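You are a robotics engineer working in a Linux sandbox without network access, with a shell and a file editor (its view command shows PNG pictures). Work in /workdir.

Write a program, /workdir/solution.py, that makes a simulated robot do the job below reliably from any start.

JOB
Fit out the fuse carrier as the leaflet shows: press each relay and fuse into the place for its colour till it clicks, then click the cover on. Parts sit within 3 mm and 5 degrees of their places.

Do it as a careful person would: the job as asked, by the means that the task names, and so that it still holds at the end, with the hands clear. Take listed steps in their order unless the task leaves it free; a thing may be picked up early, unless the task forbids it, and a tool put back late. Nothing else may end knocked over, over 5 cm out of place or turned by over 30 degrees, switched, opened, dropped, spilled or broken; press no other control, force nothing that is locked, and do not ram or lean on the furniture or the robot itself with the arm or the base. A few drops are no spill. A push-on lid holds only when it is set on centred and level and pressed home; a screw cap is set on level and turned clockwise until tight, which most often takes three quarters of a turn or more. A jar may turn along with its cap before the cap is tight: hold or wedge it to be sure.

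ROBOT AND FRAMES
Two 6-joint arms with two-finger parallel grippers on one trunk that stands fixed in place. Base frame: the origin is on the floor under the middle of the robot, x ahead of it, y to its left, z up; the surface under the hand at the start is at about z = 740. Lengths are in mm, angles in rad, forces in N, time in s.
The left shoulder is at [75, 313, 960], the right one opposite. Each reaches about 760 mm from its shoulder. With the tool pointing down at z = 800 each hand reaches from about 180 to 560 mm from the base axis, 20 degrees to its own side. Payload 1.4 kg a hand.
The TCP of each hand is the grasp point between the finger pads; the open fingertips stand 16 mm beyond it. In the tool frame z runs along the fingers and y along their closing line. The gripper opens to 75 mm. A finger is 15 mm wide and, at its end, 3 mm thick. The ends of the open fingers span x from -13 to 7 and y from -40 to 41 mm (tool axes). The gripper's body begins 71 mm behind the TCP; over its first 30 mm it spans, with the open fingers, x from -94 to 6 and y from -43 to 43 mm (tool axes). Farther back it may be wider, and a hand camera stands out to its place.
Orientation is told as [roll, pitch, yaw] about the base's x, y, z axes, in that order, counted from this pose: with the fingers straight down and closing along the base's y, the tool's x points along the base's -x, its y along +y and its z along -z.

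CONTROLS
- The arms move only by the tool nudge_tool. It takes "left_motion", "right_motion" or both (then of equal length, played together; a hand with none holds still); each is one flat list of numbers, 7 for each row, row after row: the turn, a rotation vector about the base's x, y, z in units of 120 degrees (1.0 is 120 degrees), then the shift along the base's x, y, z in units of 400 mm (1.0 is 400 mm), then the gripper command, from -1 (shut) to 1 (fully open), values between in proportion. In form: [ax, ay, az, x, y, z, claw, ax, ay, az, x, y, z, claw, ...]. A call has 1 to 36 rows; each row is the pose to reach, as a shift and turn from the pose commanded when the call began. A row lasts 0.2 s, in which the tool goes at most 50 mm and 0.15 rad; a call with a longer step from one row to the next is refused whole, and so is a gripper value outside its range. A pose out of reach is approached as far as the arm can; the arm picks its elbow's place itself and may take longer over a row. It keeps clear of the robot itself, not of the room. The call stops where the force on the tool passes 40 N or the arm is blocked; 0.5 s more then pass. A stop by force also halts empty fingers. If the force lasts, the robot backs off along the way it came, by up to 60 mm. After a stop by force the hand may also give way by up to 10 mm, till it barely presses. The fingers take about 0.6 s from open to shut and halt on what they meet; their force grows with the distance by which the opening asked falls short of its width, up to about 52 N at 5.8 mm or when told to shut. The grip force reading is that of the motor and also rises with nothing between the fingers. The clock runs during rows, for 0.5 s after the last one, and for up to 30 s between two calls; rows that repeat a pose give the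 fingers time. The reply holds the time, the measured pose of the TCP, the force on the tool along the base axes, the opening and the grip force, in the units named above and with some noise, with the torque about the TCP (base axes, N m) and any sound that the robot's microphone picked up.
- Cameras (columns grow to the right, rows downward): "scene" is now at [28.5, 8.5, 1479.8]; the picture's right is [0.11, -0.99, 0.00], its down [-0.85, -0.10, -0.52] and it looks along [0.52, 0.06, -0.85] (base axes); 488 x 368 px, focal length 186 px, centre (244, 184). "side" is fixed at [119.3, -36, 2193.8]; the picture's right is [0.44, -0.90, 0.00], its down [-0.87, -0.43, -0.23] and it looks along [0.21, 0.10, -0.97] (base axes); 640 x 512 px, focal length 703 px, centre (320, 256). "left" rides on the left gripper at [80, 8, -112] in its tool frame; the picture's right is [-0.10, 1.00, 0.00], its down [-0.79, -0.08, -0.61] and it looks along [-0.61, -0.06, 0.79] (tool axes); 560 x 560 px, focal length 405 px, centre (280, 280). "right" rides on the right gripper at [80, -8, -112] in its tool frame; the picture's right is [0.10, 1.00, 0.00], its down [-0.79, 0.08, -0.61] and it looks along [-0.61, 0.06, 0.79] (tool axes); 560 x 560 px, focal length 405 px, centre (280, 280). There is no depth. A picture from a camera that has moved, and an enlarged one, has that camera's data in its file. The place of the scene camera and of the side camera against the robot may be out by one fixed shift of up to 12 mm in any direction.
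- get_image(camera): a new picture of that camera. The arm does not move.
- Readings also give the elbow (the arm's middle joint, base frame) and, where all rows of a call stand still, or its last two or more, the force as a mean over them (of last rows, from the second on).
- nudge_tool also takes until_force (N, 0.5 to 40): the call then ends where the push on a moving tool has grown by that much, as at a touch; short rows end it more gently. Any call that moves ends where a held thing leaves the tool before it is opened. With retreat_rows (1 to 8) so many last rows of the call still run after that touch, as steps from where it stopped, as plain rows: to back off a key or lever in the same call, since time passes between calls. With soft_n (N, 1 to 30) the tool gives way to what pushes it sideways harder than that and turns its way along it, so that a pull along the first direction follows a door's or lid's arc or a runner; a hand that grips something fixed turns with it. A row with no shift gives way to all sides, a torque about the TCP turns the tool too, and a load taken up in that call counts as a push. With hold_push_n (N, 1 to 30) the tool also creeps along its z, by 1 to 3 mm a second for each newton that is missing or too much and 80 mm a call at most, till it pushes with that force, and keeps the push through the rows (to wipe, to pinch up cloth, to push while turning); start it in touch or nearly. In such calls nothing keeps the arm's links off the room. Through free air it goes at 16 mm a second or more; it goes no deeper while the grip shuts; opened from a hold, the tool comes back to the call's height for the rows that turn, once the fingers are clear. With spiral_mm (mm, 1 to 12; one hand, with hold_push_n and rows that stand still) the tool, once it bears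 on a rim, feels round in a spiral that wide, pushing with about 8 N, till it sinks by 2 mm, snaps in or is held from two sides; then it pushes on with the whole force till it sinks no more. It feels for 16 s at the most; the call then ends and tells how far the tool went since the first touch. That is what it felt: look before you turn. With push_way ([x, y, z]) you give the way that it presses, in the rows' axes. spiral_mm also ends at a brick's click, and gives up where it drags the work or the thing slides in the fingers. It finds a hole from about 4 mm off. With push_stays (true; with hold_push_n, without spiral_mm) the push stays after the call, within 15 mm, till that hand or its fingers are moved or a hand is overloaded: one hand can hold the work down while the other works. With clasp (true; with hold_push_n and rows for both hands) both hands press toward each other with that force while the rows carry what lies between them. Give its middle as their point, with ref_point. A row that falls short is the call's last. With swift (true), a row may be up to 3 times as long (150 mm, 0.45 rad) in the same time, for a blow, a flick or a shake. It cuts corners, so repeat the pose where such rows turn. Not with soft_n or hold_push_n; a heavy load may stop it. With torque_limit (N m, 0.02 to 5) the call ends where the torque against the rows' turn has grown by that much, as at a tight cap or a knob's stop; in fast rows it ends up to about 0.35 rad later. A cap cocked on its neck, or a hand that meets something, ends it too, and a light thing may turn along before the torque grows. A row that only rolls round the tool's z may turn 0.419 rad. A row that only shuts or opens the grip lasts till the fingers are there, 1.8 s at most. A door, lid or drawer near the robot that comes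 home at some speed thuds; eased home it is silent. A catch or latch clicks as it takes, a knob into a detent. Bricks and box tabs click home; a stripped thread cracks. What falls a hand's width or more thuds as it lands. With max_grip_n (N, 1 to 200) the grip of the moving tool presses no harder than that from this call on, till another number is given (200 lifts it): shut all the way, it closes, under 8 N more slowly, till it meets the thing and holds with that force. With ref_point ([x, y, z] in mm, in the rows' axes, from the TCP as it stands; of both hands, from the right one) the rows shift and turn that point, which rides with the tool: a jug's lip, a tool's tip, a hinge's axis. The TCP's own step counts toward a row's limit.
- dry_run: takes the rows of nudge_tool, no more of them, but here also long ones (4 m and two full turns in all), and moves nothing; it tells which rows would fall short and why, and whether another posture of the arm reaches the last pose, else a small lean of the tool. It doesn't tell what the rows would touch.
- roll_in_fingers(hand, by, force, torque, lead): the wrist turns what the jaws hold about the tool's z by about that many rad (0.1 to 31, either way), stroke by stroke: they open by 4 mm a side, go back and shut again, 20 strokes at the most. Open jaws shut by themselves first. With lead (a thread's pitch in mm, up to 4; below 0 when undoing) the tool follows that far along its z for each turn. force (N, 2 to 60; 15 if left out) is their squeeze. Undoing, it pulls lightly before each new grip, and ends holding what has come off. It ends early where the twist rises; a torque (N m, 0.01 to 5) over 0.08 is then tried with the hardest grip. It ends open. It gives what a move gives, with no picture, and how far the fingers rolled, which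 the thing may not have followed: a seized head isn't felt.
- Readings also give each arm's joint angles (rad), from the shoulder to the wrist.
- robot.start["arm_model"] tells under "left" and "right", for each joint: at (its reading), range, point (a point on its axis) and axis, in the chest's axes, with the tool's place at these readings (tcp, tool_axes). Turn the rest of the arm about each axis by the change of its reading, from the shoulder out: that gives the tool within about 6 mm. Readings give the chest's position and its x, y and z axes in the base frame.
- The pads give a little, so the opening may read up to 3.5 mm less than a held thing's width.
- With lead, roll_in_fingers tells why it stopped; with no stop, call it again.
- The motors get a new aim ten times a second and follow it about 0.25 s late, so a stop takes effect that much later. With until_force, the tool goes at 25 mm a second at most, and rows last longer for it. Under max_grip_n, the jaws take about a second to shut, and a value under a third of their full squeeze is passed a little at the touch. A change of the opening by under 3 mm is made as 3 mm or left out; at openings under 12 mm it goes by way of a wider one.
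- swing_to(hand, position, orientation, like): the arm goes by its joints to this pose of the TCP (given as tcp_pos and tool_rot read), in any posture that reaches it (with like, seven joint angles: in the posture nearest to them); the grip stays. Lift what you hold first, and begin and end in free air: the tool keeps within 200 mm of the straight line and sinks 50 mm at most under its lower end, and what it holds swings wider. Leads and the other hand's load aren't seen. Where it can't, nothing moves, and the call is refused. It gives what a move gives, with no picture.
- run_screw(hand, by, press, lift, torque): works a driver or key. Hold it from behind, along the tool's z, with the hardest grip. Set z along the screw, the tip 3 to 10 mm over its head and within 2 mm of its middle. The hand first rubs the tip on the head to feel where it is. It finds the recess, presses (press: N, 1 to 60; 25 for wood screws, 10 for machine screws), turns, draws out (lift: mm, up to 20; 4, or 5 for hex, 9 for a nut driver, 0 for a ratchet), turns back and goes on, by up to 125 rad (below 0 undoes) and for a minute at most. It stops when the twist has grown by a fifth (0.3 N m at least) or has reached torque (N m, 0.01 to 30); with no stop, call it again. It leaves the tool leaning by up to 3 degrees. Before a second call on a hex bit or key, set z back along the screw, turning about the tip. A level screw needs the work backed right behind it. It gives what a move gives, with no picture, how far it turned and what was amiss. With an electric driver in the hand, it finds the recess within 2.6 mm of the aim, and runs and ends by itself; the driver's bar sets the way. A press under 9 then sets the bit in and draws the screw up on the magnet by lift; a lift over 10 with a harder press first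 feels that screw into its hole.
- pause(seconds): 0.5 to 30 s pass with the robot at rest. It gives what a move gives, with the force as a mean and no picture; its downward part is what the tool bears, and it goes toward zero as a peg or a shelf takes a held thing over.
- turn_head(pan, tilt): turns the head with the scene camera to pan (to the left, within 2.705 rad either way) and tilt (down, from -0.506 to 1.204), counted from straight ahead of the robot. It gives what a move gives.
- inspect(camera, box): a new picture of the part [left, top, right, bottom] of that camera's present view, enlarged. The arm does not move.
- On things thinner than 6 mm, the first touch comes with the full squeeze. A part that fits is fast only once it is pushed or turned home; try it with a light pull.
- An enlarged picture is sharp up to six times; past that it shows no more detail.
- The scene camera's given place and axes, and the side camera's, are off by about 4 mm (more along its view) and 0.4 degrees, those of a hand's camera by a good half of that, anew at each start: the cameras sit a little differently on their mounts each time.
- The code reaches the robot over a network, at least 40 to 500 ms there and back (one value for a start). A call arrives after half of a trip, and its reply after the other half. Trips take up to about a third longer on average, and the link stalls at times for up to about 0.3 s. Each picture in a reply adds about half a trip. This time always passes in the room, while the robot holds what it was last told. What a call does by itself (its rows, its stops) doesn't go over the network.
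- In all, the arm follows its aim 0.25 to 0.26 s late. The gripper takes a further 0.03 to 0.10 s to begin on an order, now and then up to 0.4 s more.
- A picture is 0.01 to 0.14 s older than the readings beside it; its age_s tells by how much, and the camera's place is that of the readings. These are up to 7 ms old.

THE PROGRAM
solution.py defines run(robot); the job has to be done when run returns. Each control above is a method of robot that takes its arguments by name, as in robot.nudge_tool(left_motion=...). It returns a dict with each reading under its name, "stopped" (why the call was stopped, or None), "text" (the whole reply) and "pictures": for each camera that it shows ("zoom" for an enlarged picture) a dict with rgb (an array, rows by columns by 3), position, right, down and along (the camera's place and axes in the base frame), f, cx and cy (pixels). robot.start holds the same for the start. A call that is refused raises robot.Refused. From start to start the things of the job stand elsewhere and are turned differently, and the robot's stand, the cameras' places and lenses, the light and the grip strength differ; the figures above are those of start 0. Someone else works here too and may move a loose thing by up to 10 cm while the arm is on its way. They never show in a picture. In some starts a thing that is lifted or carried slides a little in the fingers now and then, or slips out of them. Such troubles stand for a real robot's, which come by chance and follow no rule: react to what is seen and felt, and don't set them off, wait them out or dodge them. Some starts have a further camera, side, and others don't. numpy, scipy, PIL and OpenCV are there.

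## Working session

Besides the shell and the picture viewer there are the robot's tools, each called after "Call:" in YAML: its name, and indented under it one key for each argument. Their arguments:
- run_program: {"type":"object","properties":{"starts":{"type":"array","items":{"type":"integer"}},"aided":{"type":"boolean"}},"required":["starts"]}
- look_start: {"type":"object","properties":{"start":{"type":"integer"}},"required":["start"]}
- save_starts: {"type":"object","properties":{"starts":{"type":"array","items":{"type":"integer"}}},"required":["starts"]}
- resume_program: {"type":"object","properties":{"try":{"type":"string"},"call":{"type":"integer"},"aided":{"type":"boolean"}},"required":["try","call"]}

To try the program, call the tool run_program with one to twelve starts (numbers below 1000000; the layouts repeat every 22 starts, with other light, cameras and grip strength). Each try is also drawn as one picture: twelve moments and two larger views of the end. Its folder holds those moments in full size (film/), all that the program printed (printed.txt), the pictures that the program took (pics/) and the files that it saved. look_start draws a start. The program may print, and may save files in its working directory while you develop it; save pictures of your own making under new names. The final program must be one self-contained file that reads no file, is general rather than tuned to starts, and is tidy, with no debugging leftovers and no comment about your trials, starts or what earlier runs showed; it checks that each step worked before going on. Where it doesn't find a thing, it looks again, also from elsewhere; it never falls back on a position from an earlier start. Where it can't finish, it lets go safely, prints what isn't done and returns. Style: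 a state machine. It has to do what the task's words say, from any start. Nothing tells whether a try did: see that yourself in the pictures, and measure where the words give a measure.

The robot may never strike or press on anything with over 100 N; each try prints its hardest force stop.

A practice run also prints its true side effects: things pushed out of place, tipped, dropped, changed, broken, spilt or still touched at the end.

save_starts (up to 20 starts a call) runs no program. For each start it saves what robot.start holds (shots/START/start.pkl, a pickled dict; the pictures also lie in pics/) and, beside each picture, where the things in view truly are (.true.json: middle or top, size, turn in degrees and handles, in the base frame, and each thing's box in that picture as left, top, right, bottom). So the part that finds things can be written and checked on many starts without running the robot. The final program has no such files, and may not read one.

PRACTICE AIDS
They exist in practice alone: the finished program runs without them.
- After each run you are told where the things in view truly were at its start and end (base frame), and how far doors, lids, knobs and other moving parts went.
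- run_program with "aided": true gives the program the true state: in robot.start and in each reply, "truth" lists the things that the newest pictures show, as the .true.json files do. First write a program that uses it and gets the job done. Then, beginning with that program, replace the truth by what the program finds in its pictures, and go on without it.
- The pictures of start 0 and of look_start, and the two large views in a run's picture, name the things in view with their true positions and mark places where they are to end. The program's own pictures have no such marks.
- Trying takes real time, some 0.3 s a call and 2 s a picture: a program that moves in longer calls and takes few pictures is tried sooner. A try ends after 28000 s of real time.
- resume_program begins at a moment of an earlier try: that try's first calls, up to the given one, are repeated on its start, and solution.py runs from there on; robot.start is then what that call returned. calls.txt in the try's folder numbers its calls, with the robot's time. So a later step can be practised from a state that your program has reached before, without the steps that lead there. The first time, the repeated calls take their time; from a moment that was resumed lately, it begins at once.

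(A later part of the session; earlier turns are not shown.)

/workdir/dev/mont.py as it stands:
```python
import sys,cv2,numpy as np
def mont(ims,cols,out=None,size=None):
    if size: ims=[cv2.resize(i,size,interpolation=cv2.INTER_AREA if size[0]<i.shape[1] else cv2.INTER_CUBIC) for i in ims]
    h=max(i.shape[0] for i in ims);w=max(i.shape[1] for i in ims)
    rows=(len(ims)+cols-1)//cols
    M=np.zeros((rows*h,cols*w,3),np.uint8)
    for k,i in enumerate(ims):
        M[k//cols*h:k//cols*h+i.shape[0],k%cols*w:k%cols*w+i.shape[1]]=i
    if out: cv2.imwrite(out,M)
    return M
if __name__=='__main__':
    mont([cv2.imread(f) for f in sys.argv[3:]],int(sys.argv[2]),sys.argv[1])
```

View /workdir/v/m1.png

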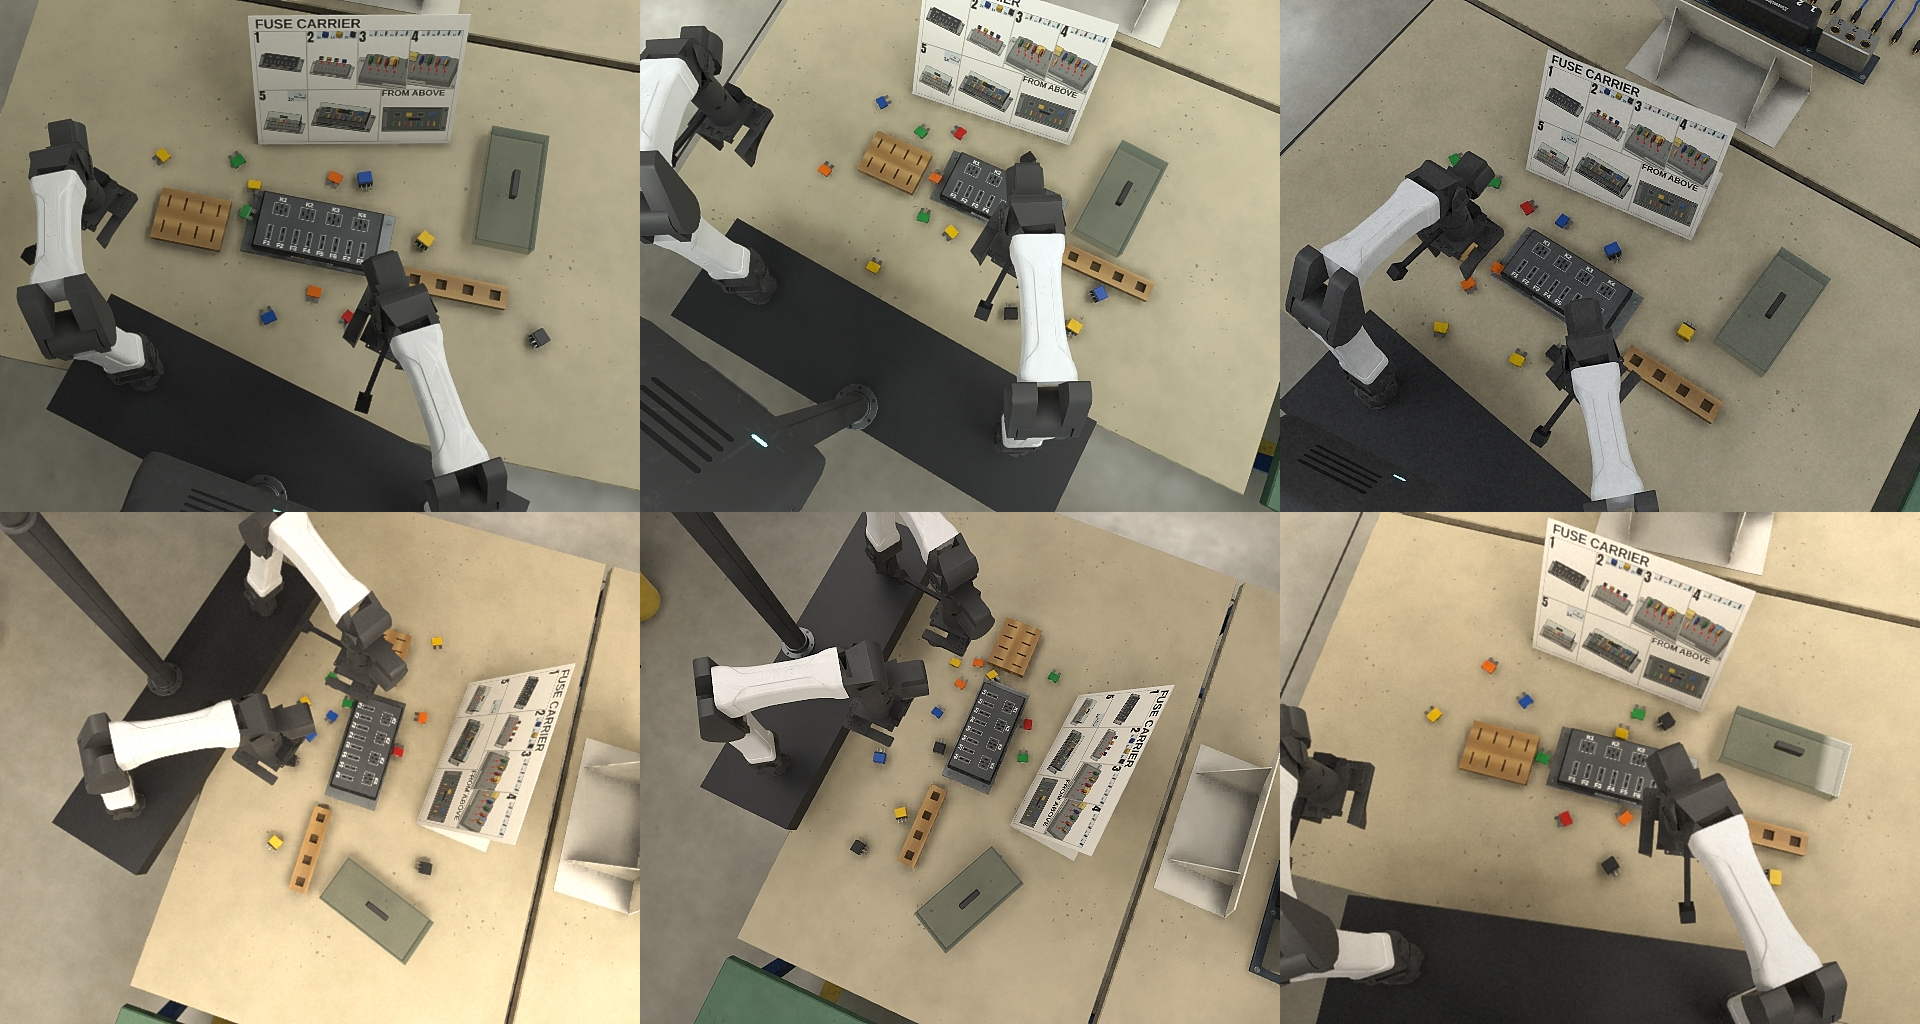

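View /workdir/v/m2.png

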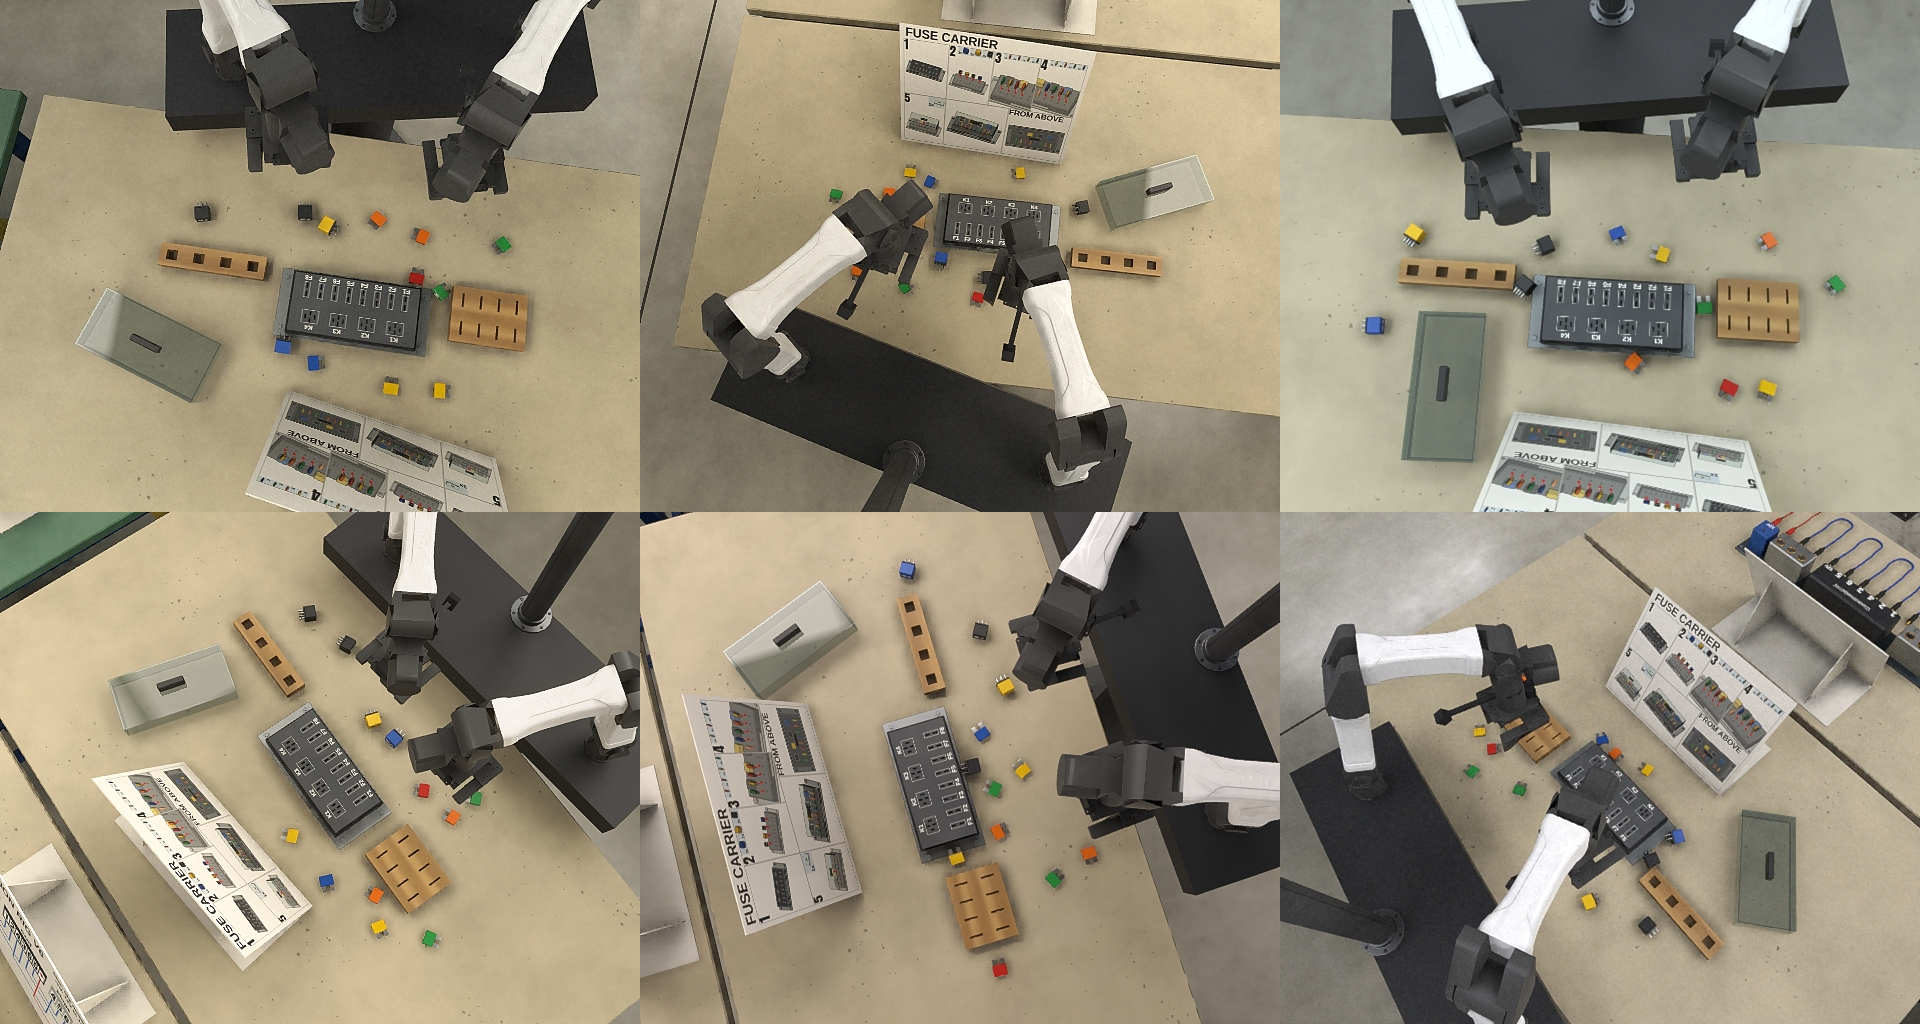

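View /workdir/v/m3.png

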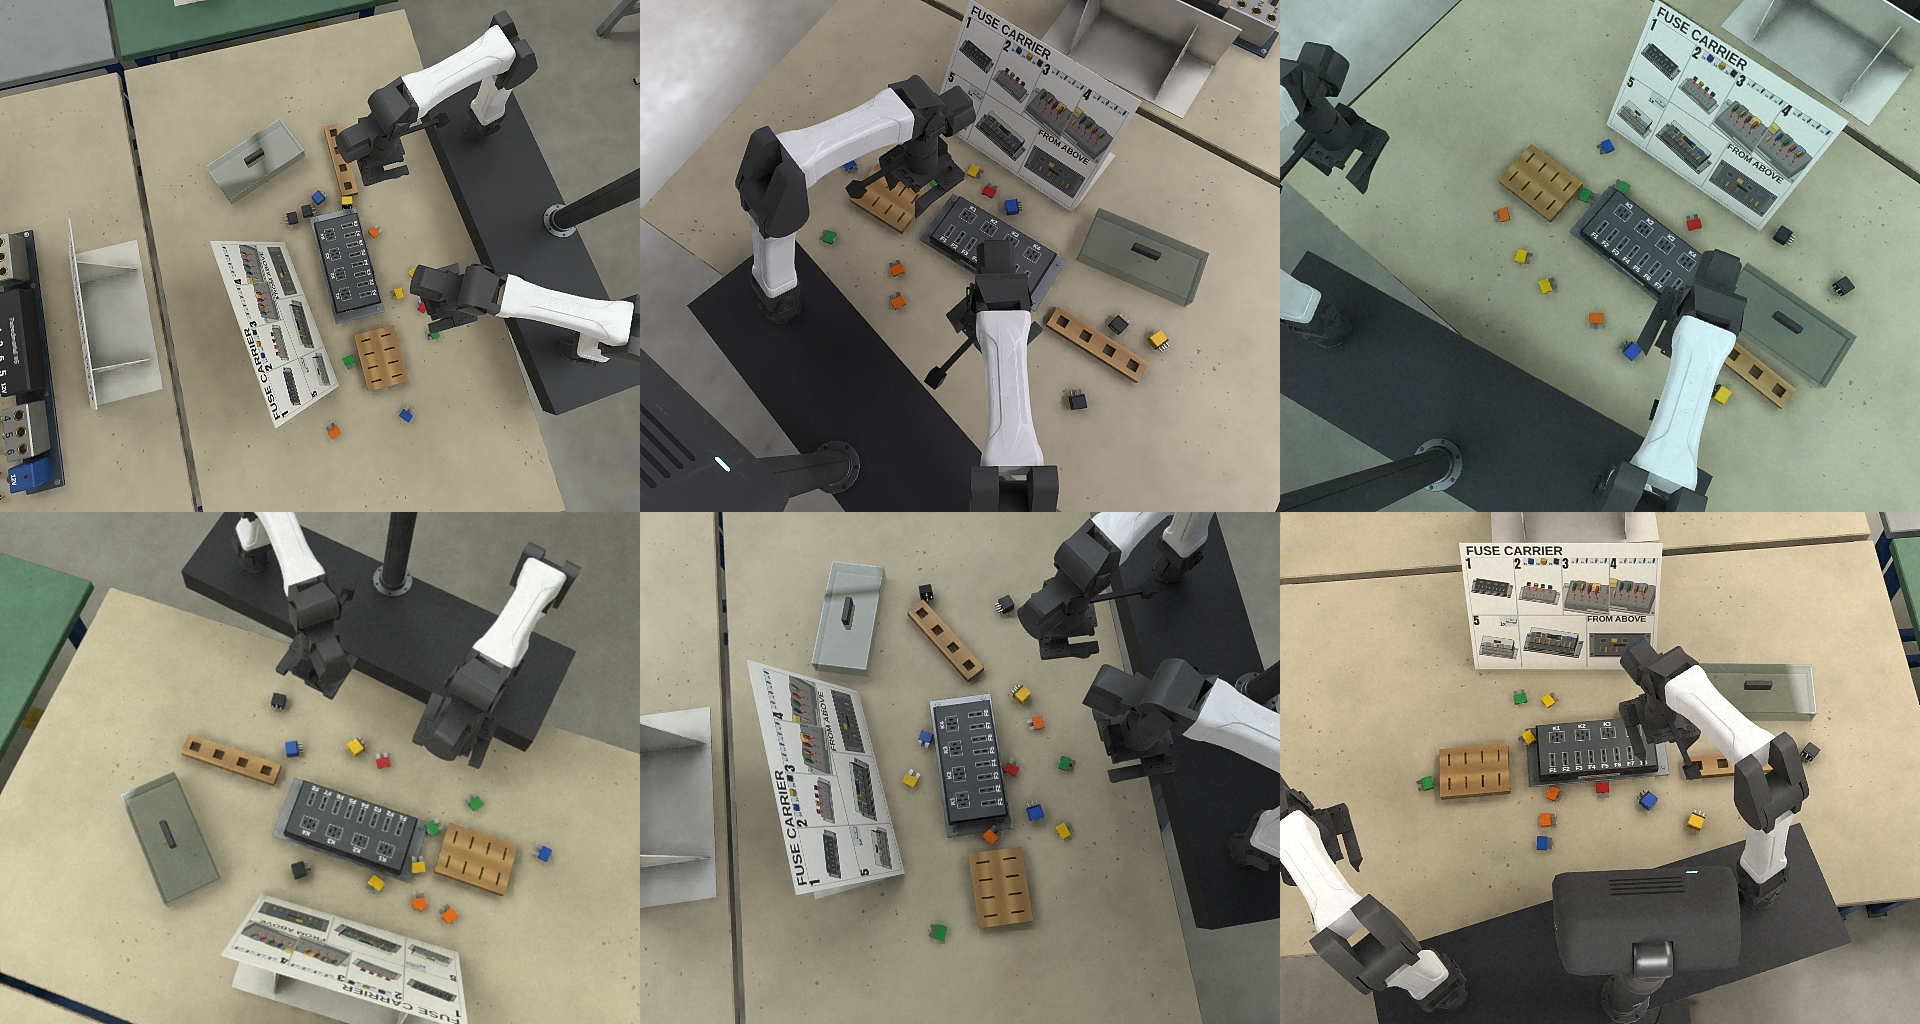

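View /workdir/v/m4.png

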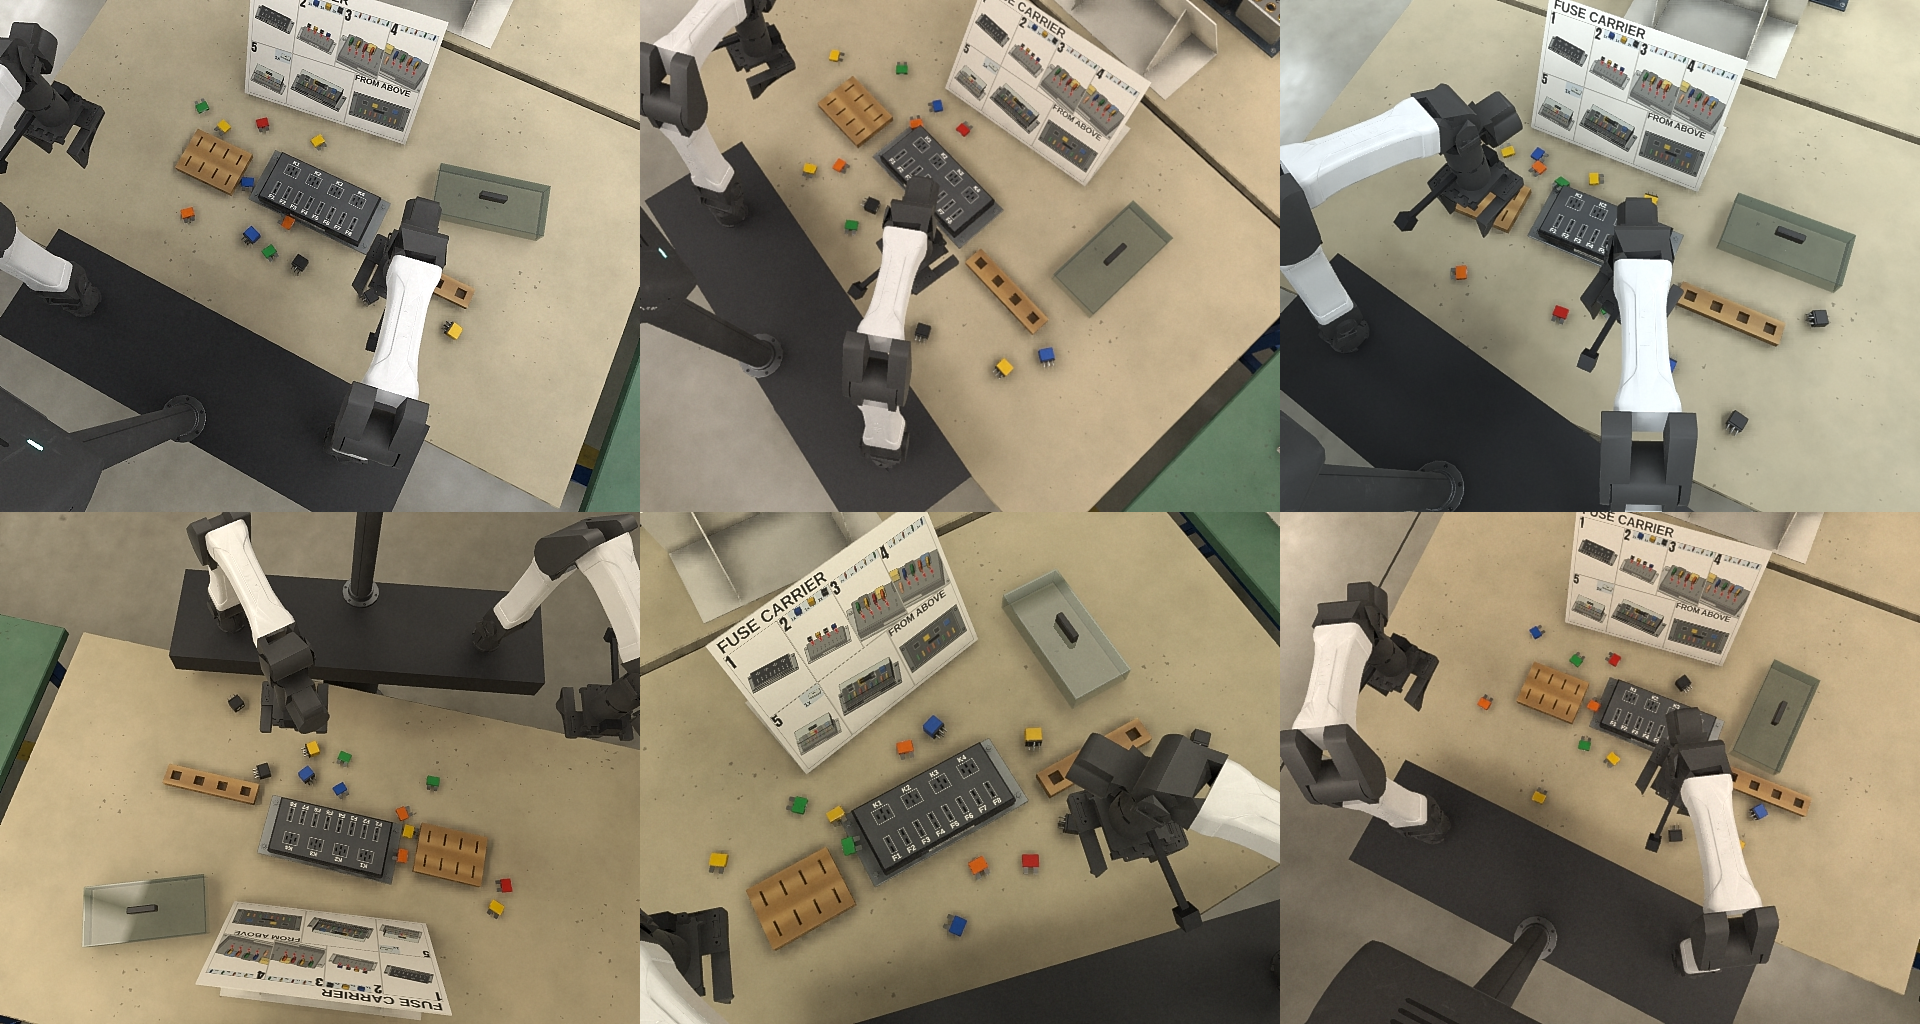

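```bash
cd /workdir; cat > solution.py <<'E'
import numpy as np, json, os, time
def run(robot):
    print(os.getcwd(), [a for a in dir(robot) if not a.startswith('_')])
    print(json.dumps(robot.start.get('truth')))
    t=time.time()
    r=robot.inspect(camera='side',box=[245,10,475,150]); print(r['text'], r.keys(), time.time()-t)
    print({k:(v.shape if k=='rgb' else v) for k,v in r['pictures']['zoom'].items()})
    for b in ([250,25,360,95],[355,25,470,95],[250,85,380,145],[370,85,470,145],[235,170,345,270],[310,160,420,270],[460,120,560,260]):
        r=robot.inspect(camera='side',box=b)
        print({k:(v.shape if k=='rgb' else v) for k,v in r['pictures']['zoom'].items()})
    for b in ([165,70,275,160],[185,150,265,210],[130,130,370,250]):
        r=robot.inspect(camera='scene',box=b)
        print({k:(v.shape if k=='rgb' else v) for k,v in r['pictures']['zoom'].items()})
    for b in ([310,130,460,230],[220,170,300,250]):
        r=robot.inspect(camera='right',box=b)
        print({k:(v.shape if k=='rgb' else v) for k,v in r['pictures']['zoom'].items()})
    t=time.time()
    r=robot.nudge_tool(right_motion=[0,0,0,0,-0.1,0,1,0,0,0,0,-0.2,0,1]); print(r['text'],r.keys(),r['pictures'].keys(),time.time()-t)
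    r=robot.dry_run(right_motion=[0,0,0,1.3,-0.1,-0.6,1]); print(r)
E
```

```text
(no output)
```

Call:
run_program:
  starts: [0]
  aided: true

```text
start 0: the program ran to its end; ended at 6 s after 15 calls; force stops 0; side effects: none; picture: runs/003_start0/film.png
truly, at the start (base frame, mm): blade fuse middle [445.0, 295.0, 751.0], turned 104.0 degrees; blade fuse middle [477.0, 526.0, 744.0], turned 159.0 degrees; blade fuse middle [332.0, 5.0, 744.0], turned 164.0 degrees; blade fuse middle [349.0, 92.0, 744.0], turned -167.0 degrees; blade fuse middle [269.0, 159.0, 744.0], turned -129.0 degrees; blade fuse middle [545.0, 375.0, 744.0], turned -118.0 degrees; blade fuse middle [594.0, 163.0, 744.0], turned 179.0 degrees; blade fuse middle [502.0, 310.0, 750.0], turned 17.0 degrees; relay middle [464.0, -360.0, 752.0], turned 56.0 degrees; relay middle [549.0, -68.0, 752.0], turned 77.0 degrees; relay middle [381.0, -81.0, 752.0], turned -24.0 degrees; relay middle [617.0, 99.0, 752.0], turned 123.0 degrees; fuse cover middle [733.0, -187.0, 773.0], turned 15.0 degrees; fuse rack middle [380.0, 396.0, 750.0], turned -76.0 degrees; relay rack middle [487.0, -164.0, 750.0], turned -76.0 degrees
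truly, at the end (base frame, mm): blade fuse middle [445.0, 295.0, 751.0], turned 104.0 degrees; blade fuse middle [477.0, 526.0, 744.0], turned 159.0 degrees; blade fuse middle [332.0, 5.0, 744.0], turned 164.0 degrees; blade fuse middle [349.0, 92.0, 744.0], turned -167.0 degrees; blade fuse middle [269.0, 159.0, 744.0], turned -129.0 degrees; blade fuse middle [545.0, 375.0, 744.0], turned -118.0 degrees; blade fuse middle [594.0, 163.0, 744.0], turned 179.0 degrees; blade fuse middle [502.0, 310.0, 750.0], turned 17.0 degrees; relay middle [464.0, -360.0, 752.0], turned 56.0 degrees; relay middle [549.0, -68.0, 752.0], turned 77.0 degrees; relay middle [381.0, -81.0, 752.0], turned -24.0 degrees; relay middle [617.0, 99.0, 752.0], turned 123.0 degrees; fuse cover middle [733.0, -187.0, 773.0], turned 15.0 degrees; fuse rack middle [380.0, 396.0, 750.0], turned -76.0 degrees; relay rack middle [487.0, -164.0, 750.0], turned -76.0 degrees
4780735969543457
{'stopped': None, 'text': 'right hand would fall short: row 1 (row 1: joint 4 at its end (1 is at the shoulder); short by 312.0 mm and 0.0 rad; no clear posture reaches the last pose from here)', 'right hand would fall short': 'row 1 (row 1: joint 4 at its end (1 is at the shoulder); short by 312.0 mm and 0.0 rad; no clear posture reaches the last pose from here)', 'truth': [{'name': 'blade fuse', 'centre': [445.0, 295.0, 751.0], 'size': [9.0, 29.0, 34.0], 'yaw': 104.0, 'tilt': 108, 'foot_top_z': [740.0, 761.0]}, {'name': 'blade fuse', 'centre': [477.0, 526.0, 744.0], 'size': [9.0, 29.0, 34.0], 'yaw': 159.0, 'tilt': 90, 'foot_top_z': [740.0, 749.0]}, {'name': 'blade fuse', 'centre': [332.0, 5.0, 744.0], 'size': [9.0, 29.0, 34.0], 'yaw': 164.0, 'tilt': 90, 'foot_top_z': [740.0, 749.0]}, {'name': 'blade fuse', 'centre':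 [349.0, 92.0, 744.0], 'size': [9.0, 29.0, 34.0], 'yaw': -167.0, 'tilt': 90, 'foot_top_z': [740.0, 749.0]}, {'name': 'blade fuse', 'centre': [269.0, 159.0, 744.0], 'size': [9.0, 29.0, 34.0], 'yaw': -129.0, 'tilt': 90, 'foot_top_z': [740.0, 749.0]}, {'name': 'blade fuse', 'centre': [545.0, 375.0, 744.0], 'size': [9.0, 29.0, 34.0], 'yaw': -118.0, 'tilt': 90, 'foot_top_z': [740.0, 749.0]}, {'name': 'blade fuse', 'centre': [594.0, 163.0, 744.0], 'size': [9.0, 29.0, 34.0], 'yaw': 179.0, 'tilt': 90, 'foot_top_z': [740.0, 749.0]}, {'name': 'blade fuse', 'centre': [502.0, 310.0, 750.0], 'size': [9.0, 29.0, 34.0], 'yaw': 17.0, 'tilt': 110, 'foot_top_z': [740.0, 760.0]}, {'name': 'relay', 'centre': [464.0, -360.0, 752.0], 'size': [30.0, 24.0, 39.0], 'yaw': 56.0, 'tilt': 90, 'foot_top_z': [740.0, 764.0]}, {'name': 'relay', 'centre': [549.0, -68.0, 752.0], 'size': [30.0, 24.0, 39.0], 'yaw': 77.0, 'tilt': 90, 'foot_top_z': [740.0, 764.0]}, {'name': 'relay', 'centre': [381.0, -81.0, 752.0], 'size': [30.0, 24.0, 39.0], 'yaw': -24.0, 'tilt': 90, 'foot_top_z': [740.0, 764.0]}, {'name': 'relay', 'centre': [617.0, 99.0, 752.0], 'size': [30.0, 24.0, 39.0], 'yaw': 123.0, 'tilt': 90, 'foot_top_z': [740.0, 764.0]}, {'name': 'fuse cover', 'centre': [733.0, -187.0, 773.0], 'size': [257.0, 123.0, 67.0], 'yaw': 15.0, 'tilt': 0, 'foot_top_z': [740.0, 807.0]}, {'name': 'fuse rack', 'centre': [380.0, 396.0, 750.0], 'size': [150.0, 112.0, 20.0], 'yaw': -76.0, 'tilt': 0, 'foot_top_z': [740.0, 760.0]}, {'name': 'relay rack', 'centre': [487.0, -164.0, 750.0], 'size': [220.0, 48.0, 20.0], 'yaw': -76.0, 'tilt': 0, 'foot_top_z': [740.0, 760.0]}], 'pictures': {}}
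```

Call:
look_start:
  start: 8

```text
t: 0.0
left_tcp_pos: [311.0, 118.0, 970.8]
left_tool_rot: [-0.005, 0.0, -0.005]
left_contact_force: [0.0, -0.6, -0.1]
left_ft_torque: [0.0, 0.0, 0.02]
left_width: 75.0
left_gripper_force: 0.1
left_joint angles: [0.552, 0.283, 0.0, 1.538, 1.318, 1.566, 0.546]
left_elbow: [140.0, 251.1, 1212.9]
right_tcp_pos: [345.5, -193.1, 970.5]
right_tool_rot: [-0.005, -0.003, 0.0]
right_contact_force: [-0.4, -1.2, 0.3]
right_ft_torque: [0.0, 0.01, 0.01]
right_width: 75.0
right_gripper_force: 0.1
right_joint angles: [0.318, 0.284, 0.0, 1.538, 1.318, 1.578, 0.318]
right_elbow: [148.9, -271.0, 1212.9]
chest position: [-0.1, 0.1, 960.0]
chest axes: [[1.0, -0.0002, 0.0], [0.0002, 1.0, 0.0], [0.0, 0.0, 1.0]]
head pan, tilt: [-0.094, 0.977]
pictures: runs/004_start8/pics/000_scene.png, runs/004_start8/pics/000_right.png, runs/004_start8/pics/000_left.png, runs/004_start8/pics/000_side.png
```

```bash
cd /workdir; ls -R runs/003_start0; cut -c1-600 runs/003_start0/printed.txt; cat runs/003_start0/calls.txt | cut -c1-200
```

```text
runs/003_start0:
calls.txt
film
film.png
pics
printed.txt
solution.py

runs/003_start0/film:
00_0s.png
01_0s.png
02_0s.png
03_5s.png
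04_5s.png
05_5s.png
06_5s.png
07_5s.png
08_5s.png
09_6s.png
10_6s.png
11_6s.png

runs/003_start0/pics:
000_left.json
000_left.png
000_right.json
000_right.png
000_scene.json
000_scene.png
000_side.json
000_side.png
001_zoom.json
001_zoom.png
002_zoom.json
002_zoom.png
003_zoom.json
003_zoom.png
004_zoom.json
004_zoom.png
005_zoom.json
005_zoom.png
006_zoom.json
006_zoom.png
007_zoom.json
007_zoom.png
008_zoom.json
008_zoom.png
009_zoom.json
009_zoom.png
010_zoom.json
010_zoom.png
011_zoom.json
011_zoom.png
012_zoom.json
012_zoom.png
013_zoom.json
013_zoom.png
/workdir/runs/003_start0 ['Refused', 'start']
[{"name": "blade fuse", "centre": [445.0, 295.0, 751.0], "size": [9.0, 29.0, 34.0], "yaw": 104.0, "tilt": 108, "foot_top_z": [740.0, 761.0]}, {"name": "blade fuse", "centre": [477.0, 526.0, 744.0], "size": [9.0, 29.0, 34.0], "yaw": 159.0, "tilt": 90, "foot_top_z": [740.0, 749.0]}, {"name": "blade fuse", "centre": [332.0, 5.0, 744.0], "size": [9.0, 29.0, 34.0], "yaw": 164.0, "tilt": 90, "foot_top_z": [740.0, 749.0]}, {"name": "blade fuse", "centre": [349.0, 92.0, 744.0], "size": [9.0, 29.0, 34.0], "yaw": -167.0, "tilt": 90, "foot_top_z": [740.0, 749.0]}, {"name": "blade fuse", "centre": [269.0,
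2.78 times; it has an f, cx and cy of its own dict_keys(['stopped', 'text', '2.78 times; it has an f, cx and cy of its own', 'truth', 'pictures']) 0.42478299140930176
{'position': array([ 119.3,  -36. , 2193.8]), 'right': array([ 0.4386, -0.8987,  0.    ]), 'down': array([-0.8745, -0.4268, -0.2304]), 'along': array([ 0.2071,  0.1011, -0.9731]), 'f': 1957.2, 'cx': 208.7, 'cy': 712.3, 'age_s': 0.048, 'rgb': (512, 640, 3)}
{'position': array([ 119.3,  -36. , 2193.8]), 'right': array([ 0.4386, -0.8987,  0.    ]), 'down': array([-0.8745, -0.4268, -0.2304]), 'along': array([ 0.2071,  0.1011, -0.9731]), 'f': 4092.2, 'cx': 407.3, 'cy': 1396.4, 'age_s': 0.031, 'rgb': (512, 640, 3)}
{'position': array([ 119.3,  -36. , 2193.8]), 'right': array([ 0.4386, -0.8987,  0.    ]), 'down': array([-0.8745, -0.4268, -0.2304]), 'along': array([ 0.2071,  0.1011, -0.9731]), 'f': 3914.3, 'cx': -194.8, 'cy': 1346.8, 'age_s': 0.03, 'rgb': (512, 640, 3)}
{'position': array([ 119.3,  -36. , 2193.8]), 'right': array([ 0.4386, -0.8987,  0.    ]), 'down': array([-0.8745, -0.4268, -0.2304]), 'along': array([ 0.2071,  0.1011, -0.9731]), 'f': 3462.7, 'cx': 344.6, 'cy': 950.2, 'age_s': 0.026, 'rgb': (512, 640, 3)}
{'position': array([ 119.3,  -36. , 2193.8]), 'right': array([ 0.4386, -0.8987,  0.    ]), 'down': array([-0.8745, -0.4268, -0.2304]), 'along': array([ 0.2071,  0.1011, -0.9731]), 'f': 4501.5, 'cx': -320.0, 'cy': 1158.4, 'age_s': 0.045, 'rgb': (512, 640, 3)}
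{'position': array([ 119.3,  -36. , 2193.8]), 'right': array([ 0.4386, -0.8987,  0.    ]), 'down': array([-0.8745, -0.4268, -0.2304]), 'along': array([ 0.2071,  0.1011, -0.9731]), 'f': 3601.2, 'cx': 473.6, 'cy': 440.3, 'age_s': 0.054, 'rgb': (512, 640, 3)}
{'position': array([ 119.3,  -36. , 2193.8]), 'right': array([ 0.4386, -0.8987,  0.    ]), 'down': array([-0.8745, -0.4268, -0.2304]), 'along': array([ 0.2071,  0.1011, -0.9731]), 'f': 3273.8, 'cx': 110.5, 'cy': 446.8, 'age_s': 0.05, 'rgb': (512, 640, 3)}
{'position': array([ 119.3,  -36. , 2193.8]), 'right': array([ 0.4386, -0.8987,  0.    ]), 'down': array([-0.8745, -0.4268, -0.2304]), 'along': array([ 0.2071,  0.1011, -0.9731]), 'f': 2572.3, 'cx': -374.9, 'cy': 497.4, 'age_s': 0.045, 'rgb': (512, 640, 3)}
{'position': array([  28.5,    8.6, 1479.8]), 'right': array([ 0.1139, -0.9935,  0.    ]), 'down': array([-0.8485, -0.0973, -0.5202]), 'along': array([ 0.5168,  0.0592, -0.854 ]), 'f': 758.8, 'cx': 342.1, 'cy': 466.1, 'age_s': 0.05, 'rgb': (368, 488, 3)}
{'position': array([  28.5,    8.6, 1479.8]), 'right': array([ 0.1139, -0.9935,  0.    ]), 'down': array([-0.8485, -0.0973, -0.5202]), 'along': array([ 0.5168,  0.0592, -0.854 ]), 'f': 1132.1, 'cx': 359.9, 'cy': 208.4, 'age_s': 0.049, 'rgb': (368, 488, 3)}
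{'position': array([  28.5,    8.6, 1479.8]), 'right': array([ 0.1139, -0.9935,  0.    ]), 'down': array([-0.8485, -0.0973, -0.5202]), 'along': array([ 0.5168,  0.0592, -0.854 ]), 'f': 377.4, 'cx': 231.8, 'cy': 171.8, 'age_s': 0.035, 'rgb': (368, 488, 3)}
{'position': array([ 182.5,  -79.7, 1122.1]), 'right': array([-0.0986,  0.9952, -0.0015]), 'down': array([0.7842, 0.0786, 0.6155]), 'along': array([ 0.6127,  0.0595, -0.7882]), 'f': 1511.2, 'cx': -112.0, 'cy': 653.3, 'age_s': 0.039, 'rgb': (560, 560, 3)}
{'position': array([ 182.5,  -79.7, 1122.1]), 'right': array([-0.0986,  0.9952, -0.0015]), 'down': array([0.7842, 0.0786, 0.6155]), 'along': array([ 0.6127,  0.0595, -0.7882]), 'f': 2833.4, 'cx': 420.0, 'cy': 770.0, 'age_s': 0.049, 'rgb': (560, 560, 3)}
t: 5.2
left_tcp_pos: [238.6, 488.2, 967.9]
left_tool_rot: [0.012, 0.002, 0.002]
left_contact_force: [-0.2, -0.6, 0.2]
left_ft_torque: [-0.01, -0.01, -0.03]
left_width: 75.0
left_gripper_force: 0.0
left_joint angles: [-0.696, 0.07, 0.0, 1.803, 1.264, 1.581, -0.695]
left_elbow: [88.9, 324.3, 1222.9]
right_tcp_pos: [264.0, -150.3, 1009.5]
right_tool_rot: [-0.007, 0.0, -0.002]
right_contact_force: [1.4, 0.9, 0.6]
right_ft_torque: [-0.02, 0.01, -0.04]
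right_width: 75.0
right_gripper_force: 0.0
right_joint angles: [0.546, 0.073, 0.0, 1.632, 1.44, 1.576, 0.548]
right_elbow: [93.9, -278.9, 1223.0]
right joints allow a turn about the tool's z of: [1.571, -2.793]
chest position: [0.0, 0.1, 960.0]
chest axes: [[1.0, 0.0, 0.0], [0.0, 1.0, 0.0], [0.0, 0.0, 1.0]]
head pan, tilt: [0.113, 1.025] dict_keys(['stopped', 'text', 't', 'left_tcp_pos', 'left_tool_rot', 'left_contact_force', 'left_ft_torque', 'left_width', 'left_gripper_force', 'left_joint angles', 'left_elbow', 'right_tcp_pos', 'right_tool_rot', 'right_contact_force', 'right_ft_torque', 'right_width', 'right_gripper_force', 'right_joint angles', 'right_elbow', "right joints allow a turn about the tool's z of", 'chest position', 'chest axes', 'head pan, tilt', 'truth', 'pictures']) dict_keys([]) 0.4780735969543457
{'stopped': None, 'text': 'right hand would fall short: row 1 (row 1: joint 4 at its end (1 is at the shoulder); short by 312.0 mm and 0.0 rad; no clear posture reaches the last pose from here)', 'right hand would fall short': 'row 1 (row 1: joint 4 at its end (1 is at the shoulder); short by 312.0 mm and 0.0 rad; no clear posture reaches the last pose from here)', 'truth': [{'name': 'blade fuse', 'centre': [445.0, 295.0, 751.0], 'size': [9.0, 29.0, 34.0], 'yaw': 104.0, 'tilt': 108, 'foot_top_z': [740.0, 761.0]}, {'name': 'blade fuse', 'centre': [477.0, 526.0, 744.0], 'size': [9.0, 29.0, 34.0]
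1 0.1 s inspect
2 0.5 s inspect
3 0.8 s inspect
4 1.1 s inspect
5 1.4 s inspect
6 1.8 s inspect
7 2.1 s inspect
8 2.4 s inspect
9 2.7 s inspect
10 3.0 s inspect
11 3.3 s inspect
12 3.7 s inspect
13 4.0 s inspect
14 5.2 s nudge_tool
15 5.4 s dry_run
```

View /workdir/runs/003_start0/film.png

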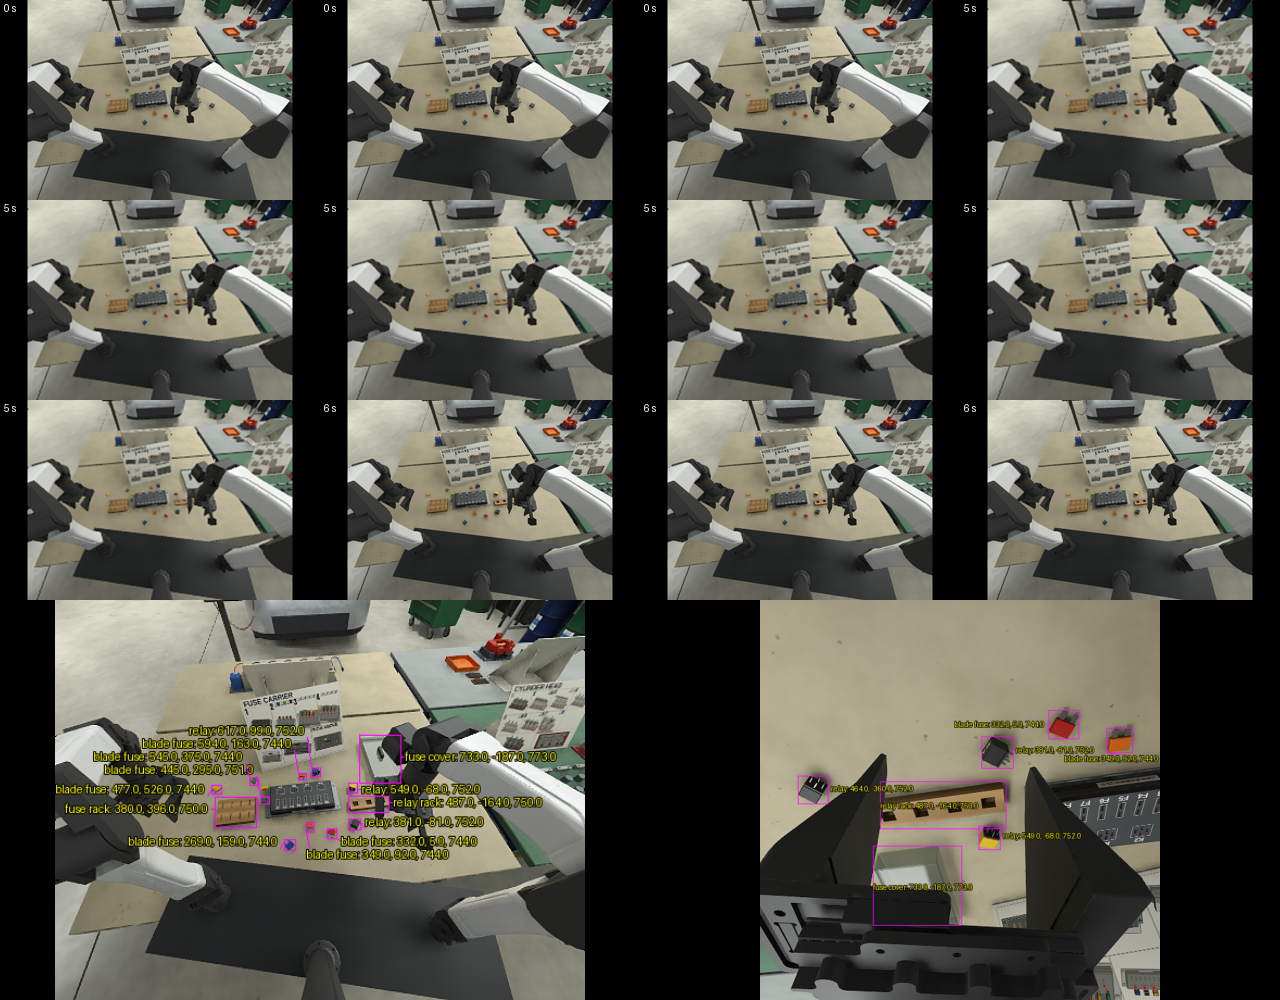

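```bash
cd /workdir; python3 dev/mont.py v/m1.png 2 runs/003_start0/pics/00{2,3,4,5}_zoom.png; python3 dev/mont.py v/m2.png 3 runs/003_start0/pics/0{06,07,08,09,10,11,12,13}_zoom.png
```

```text
(no output)
```

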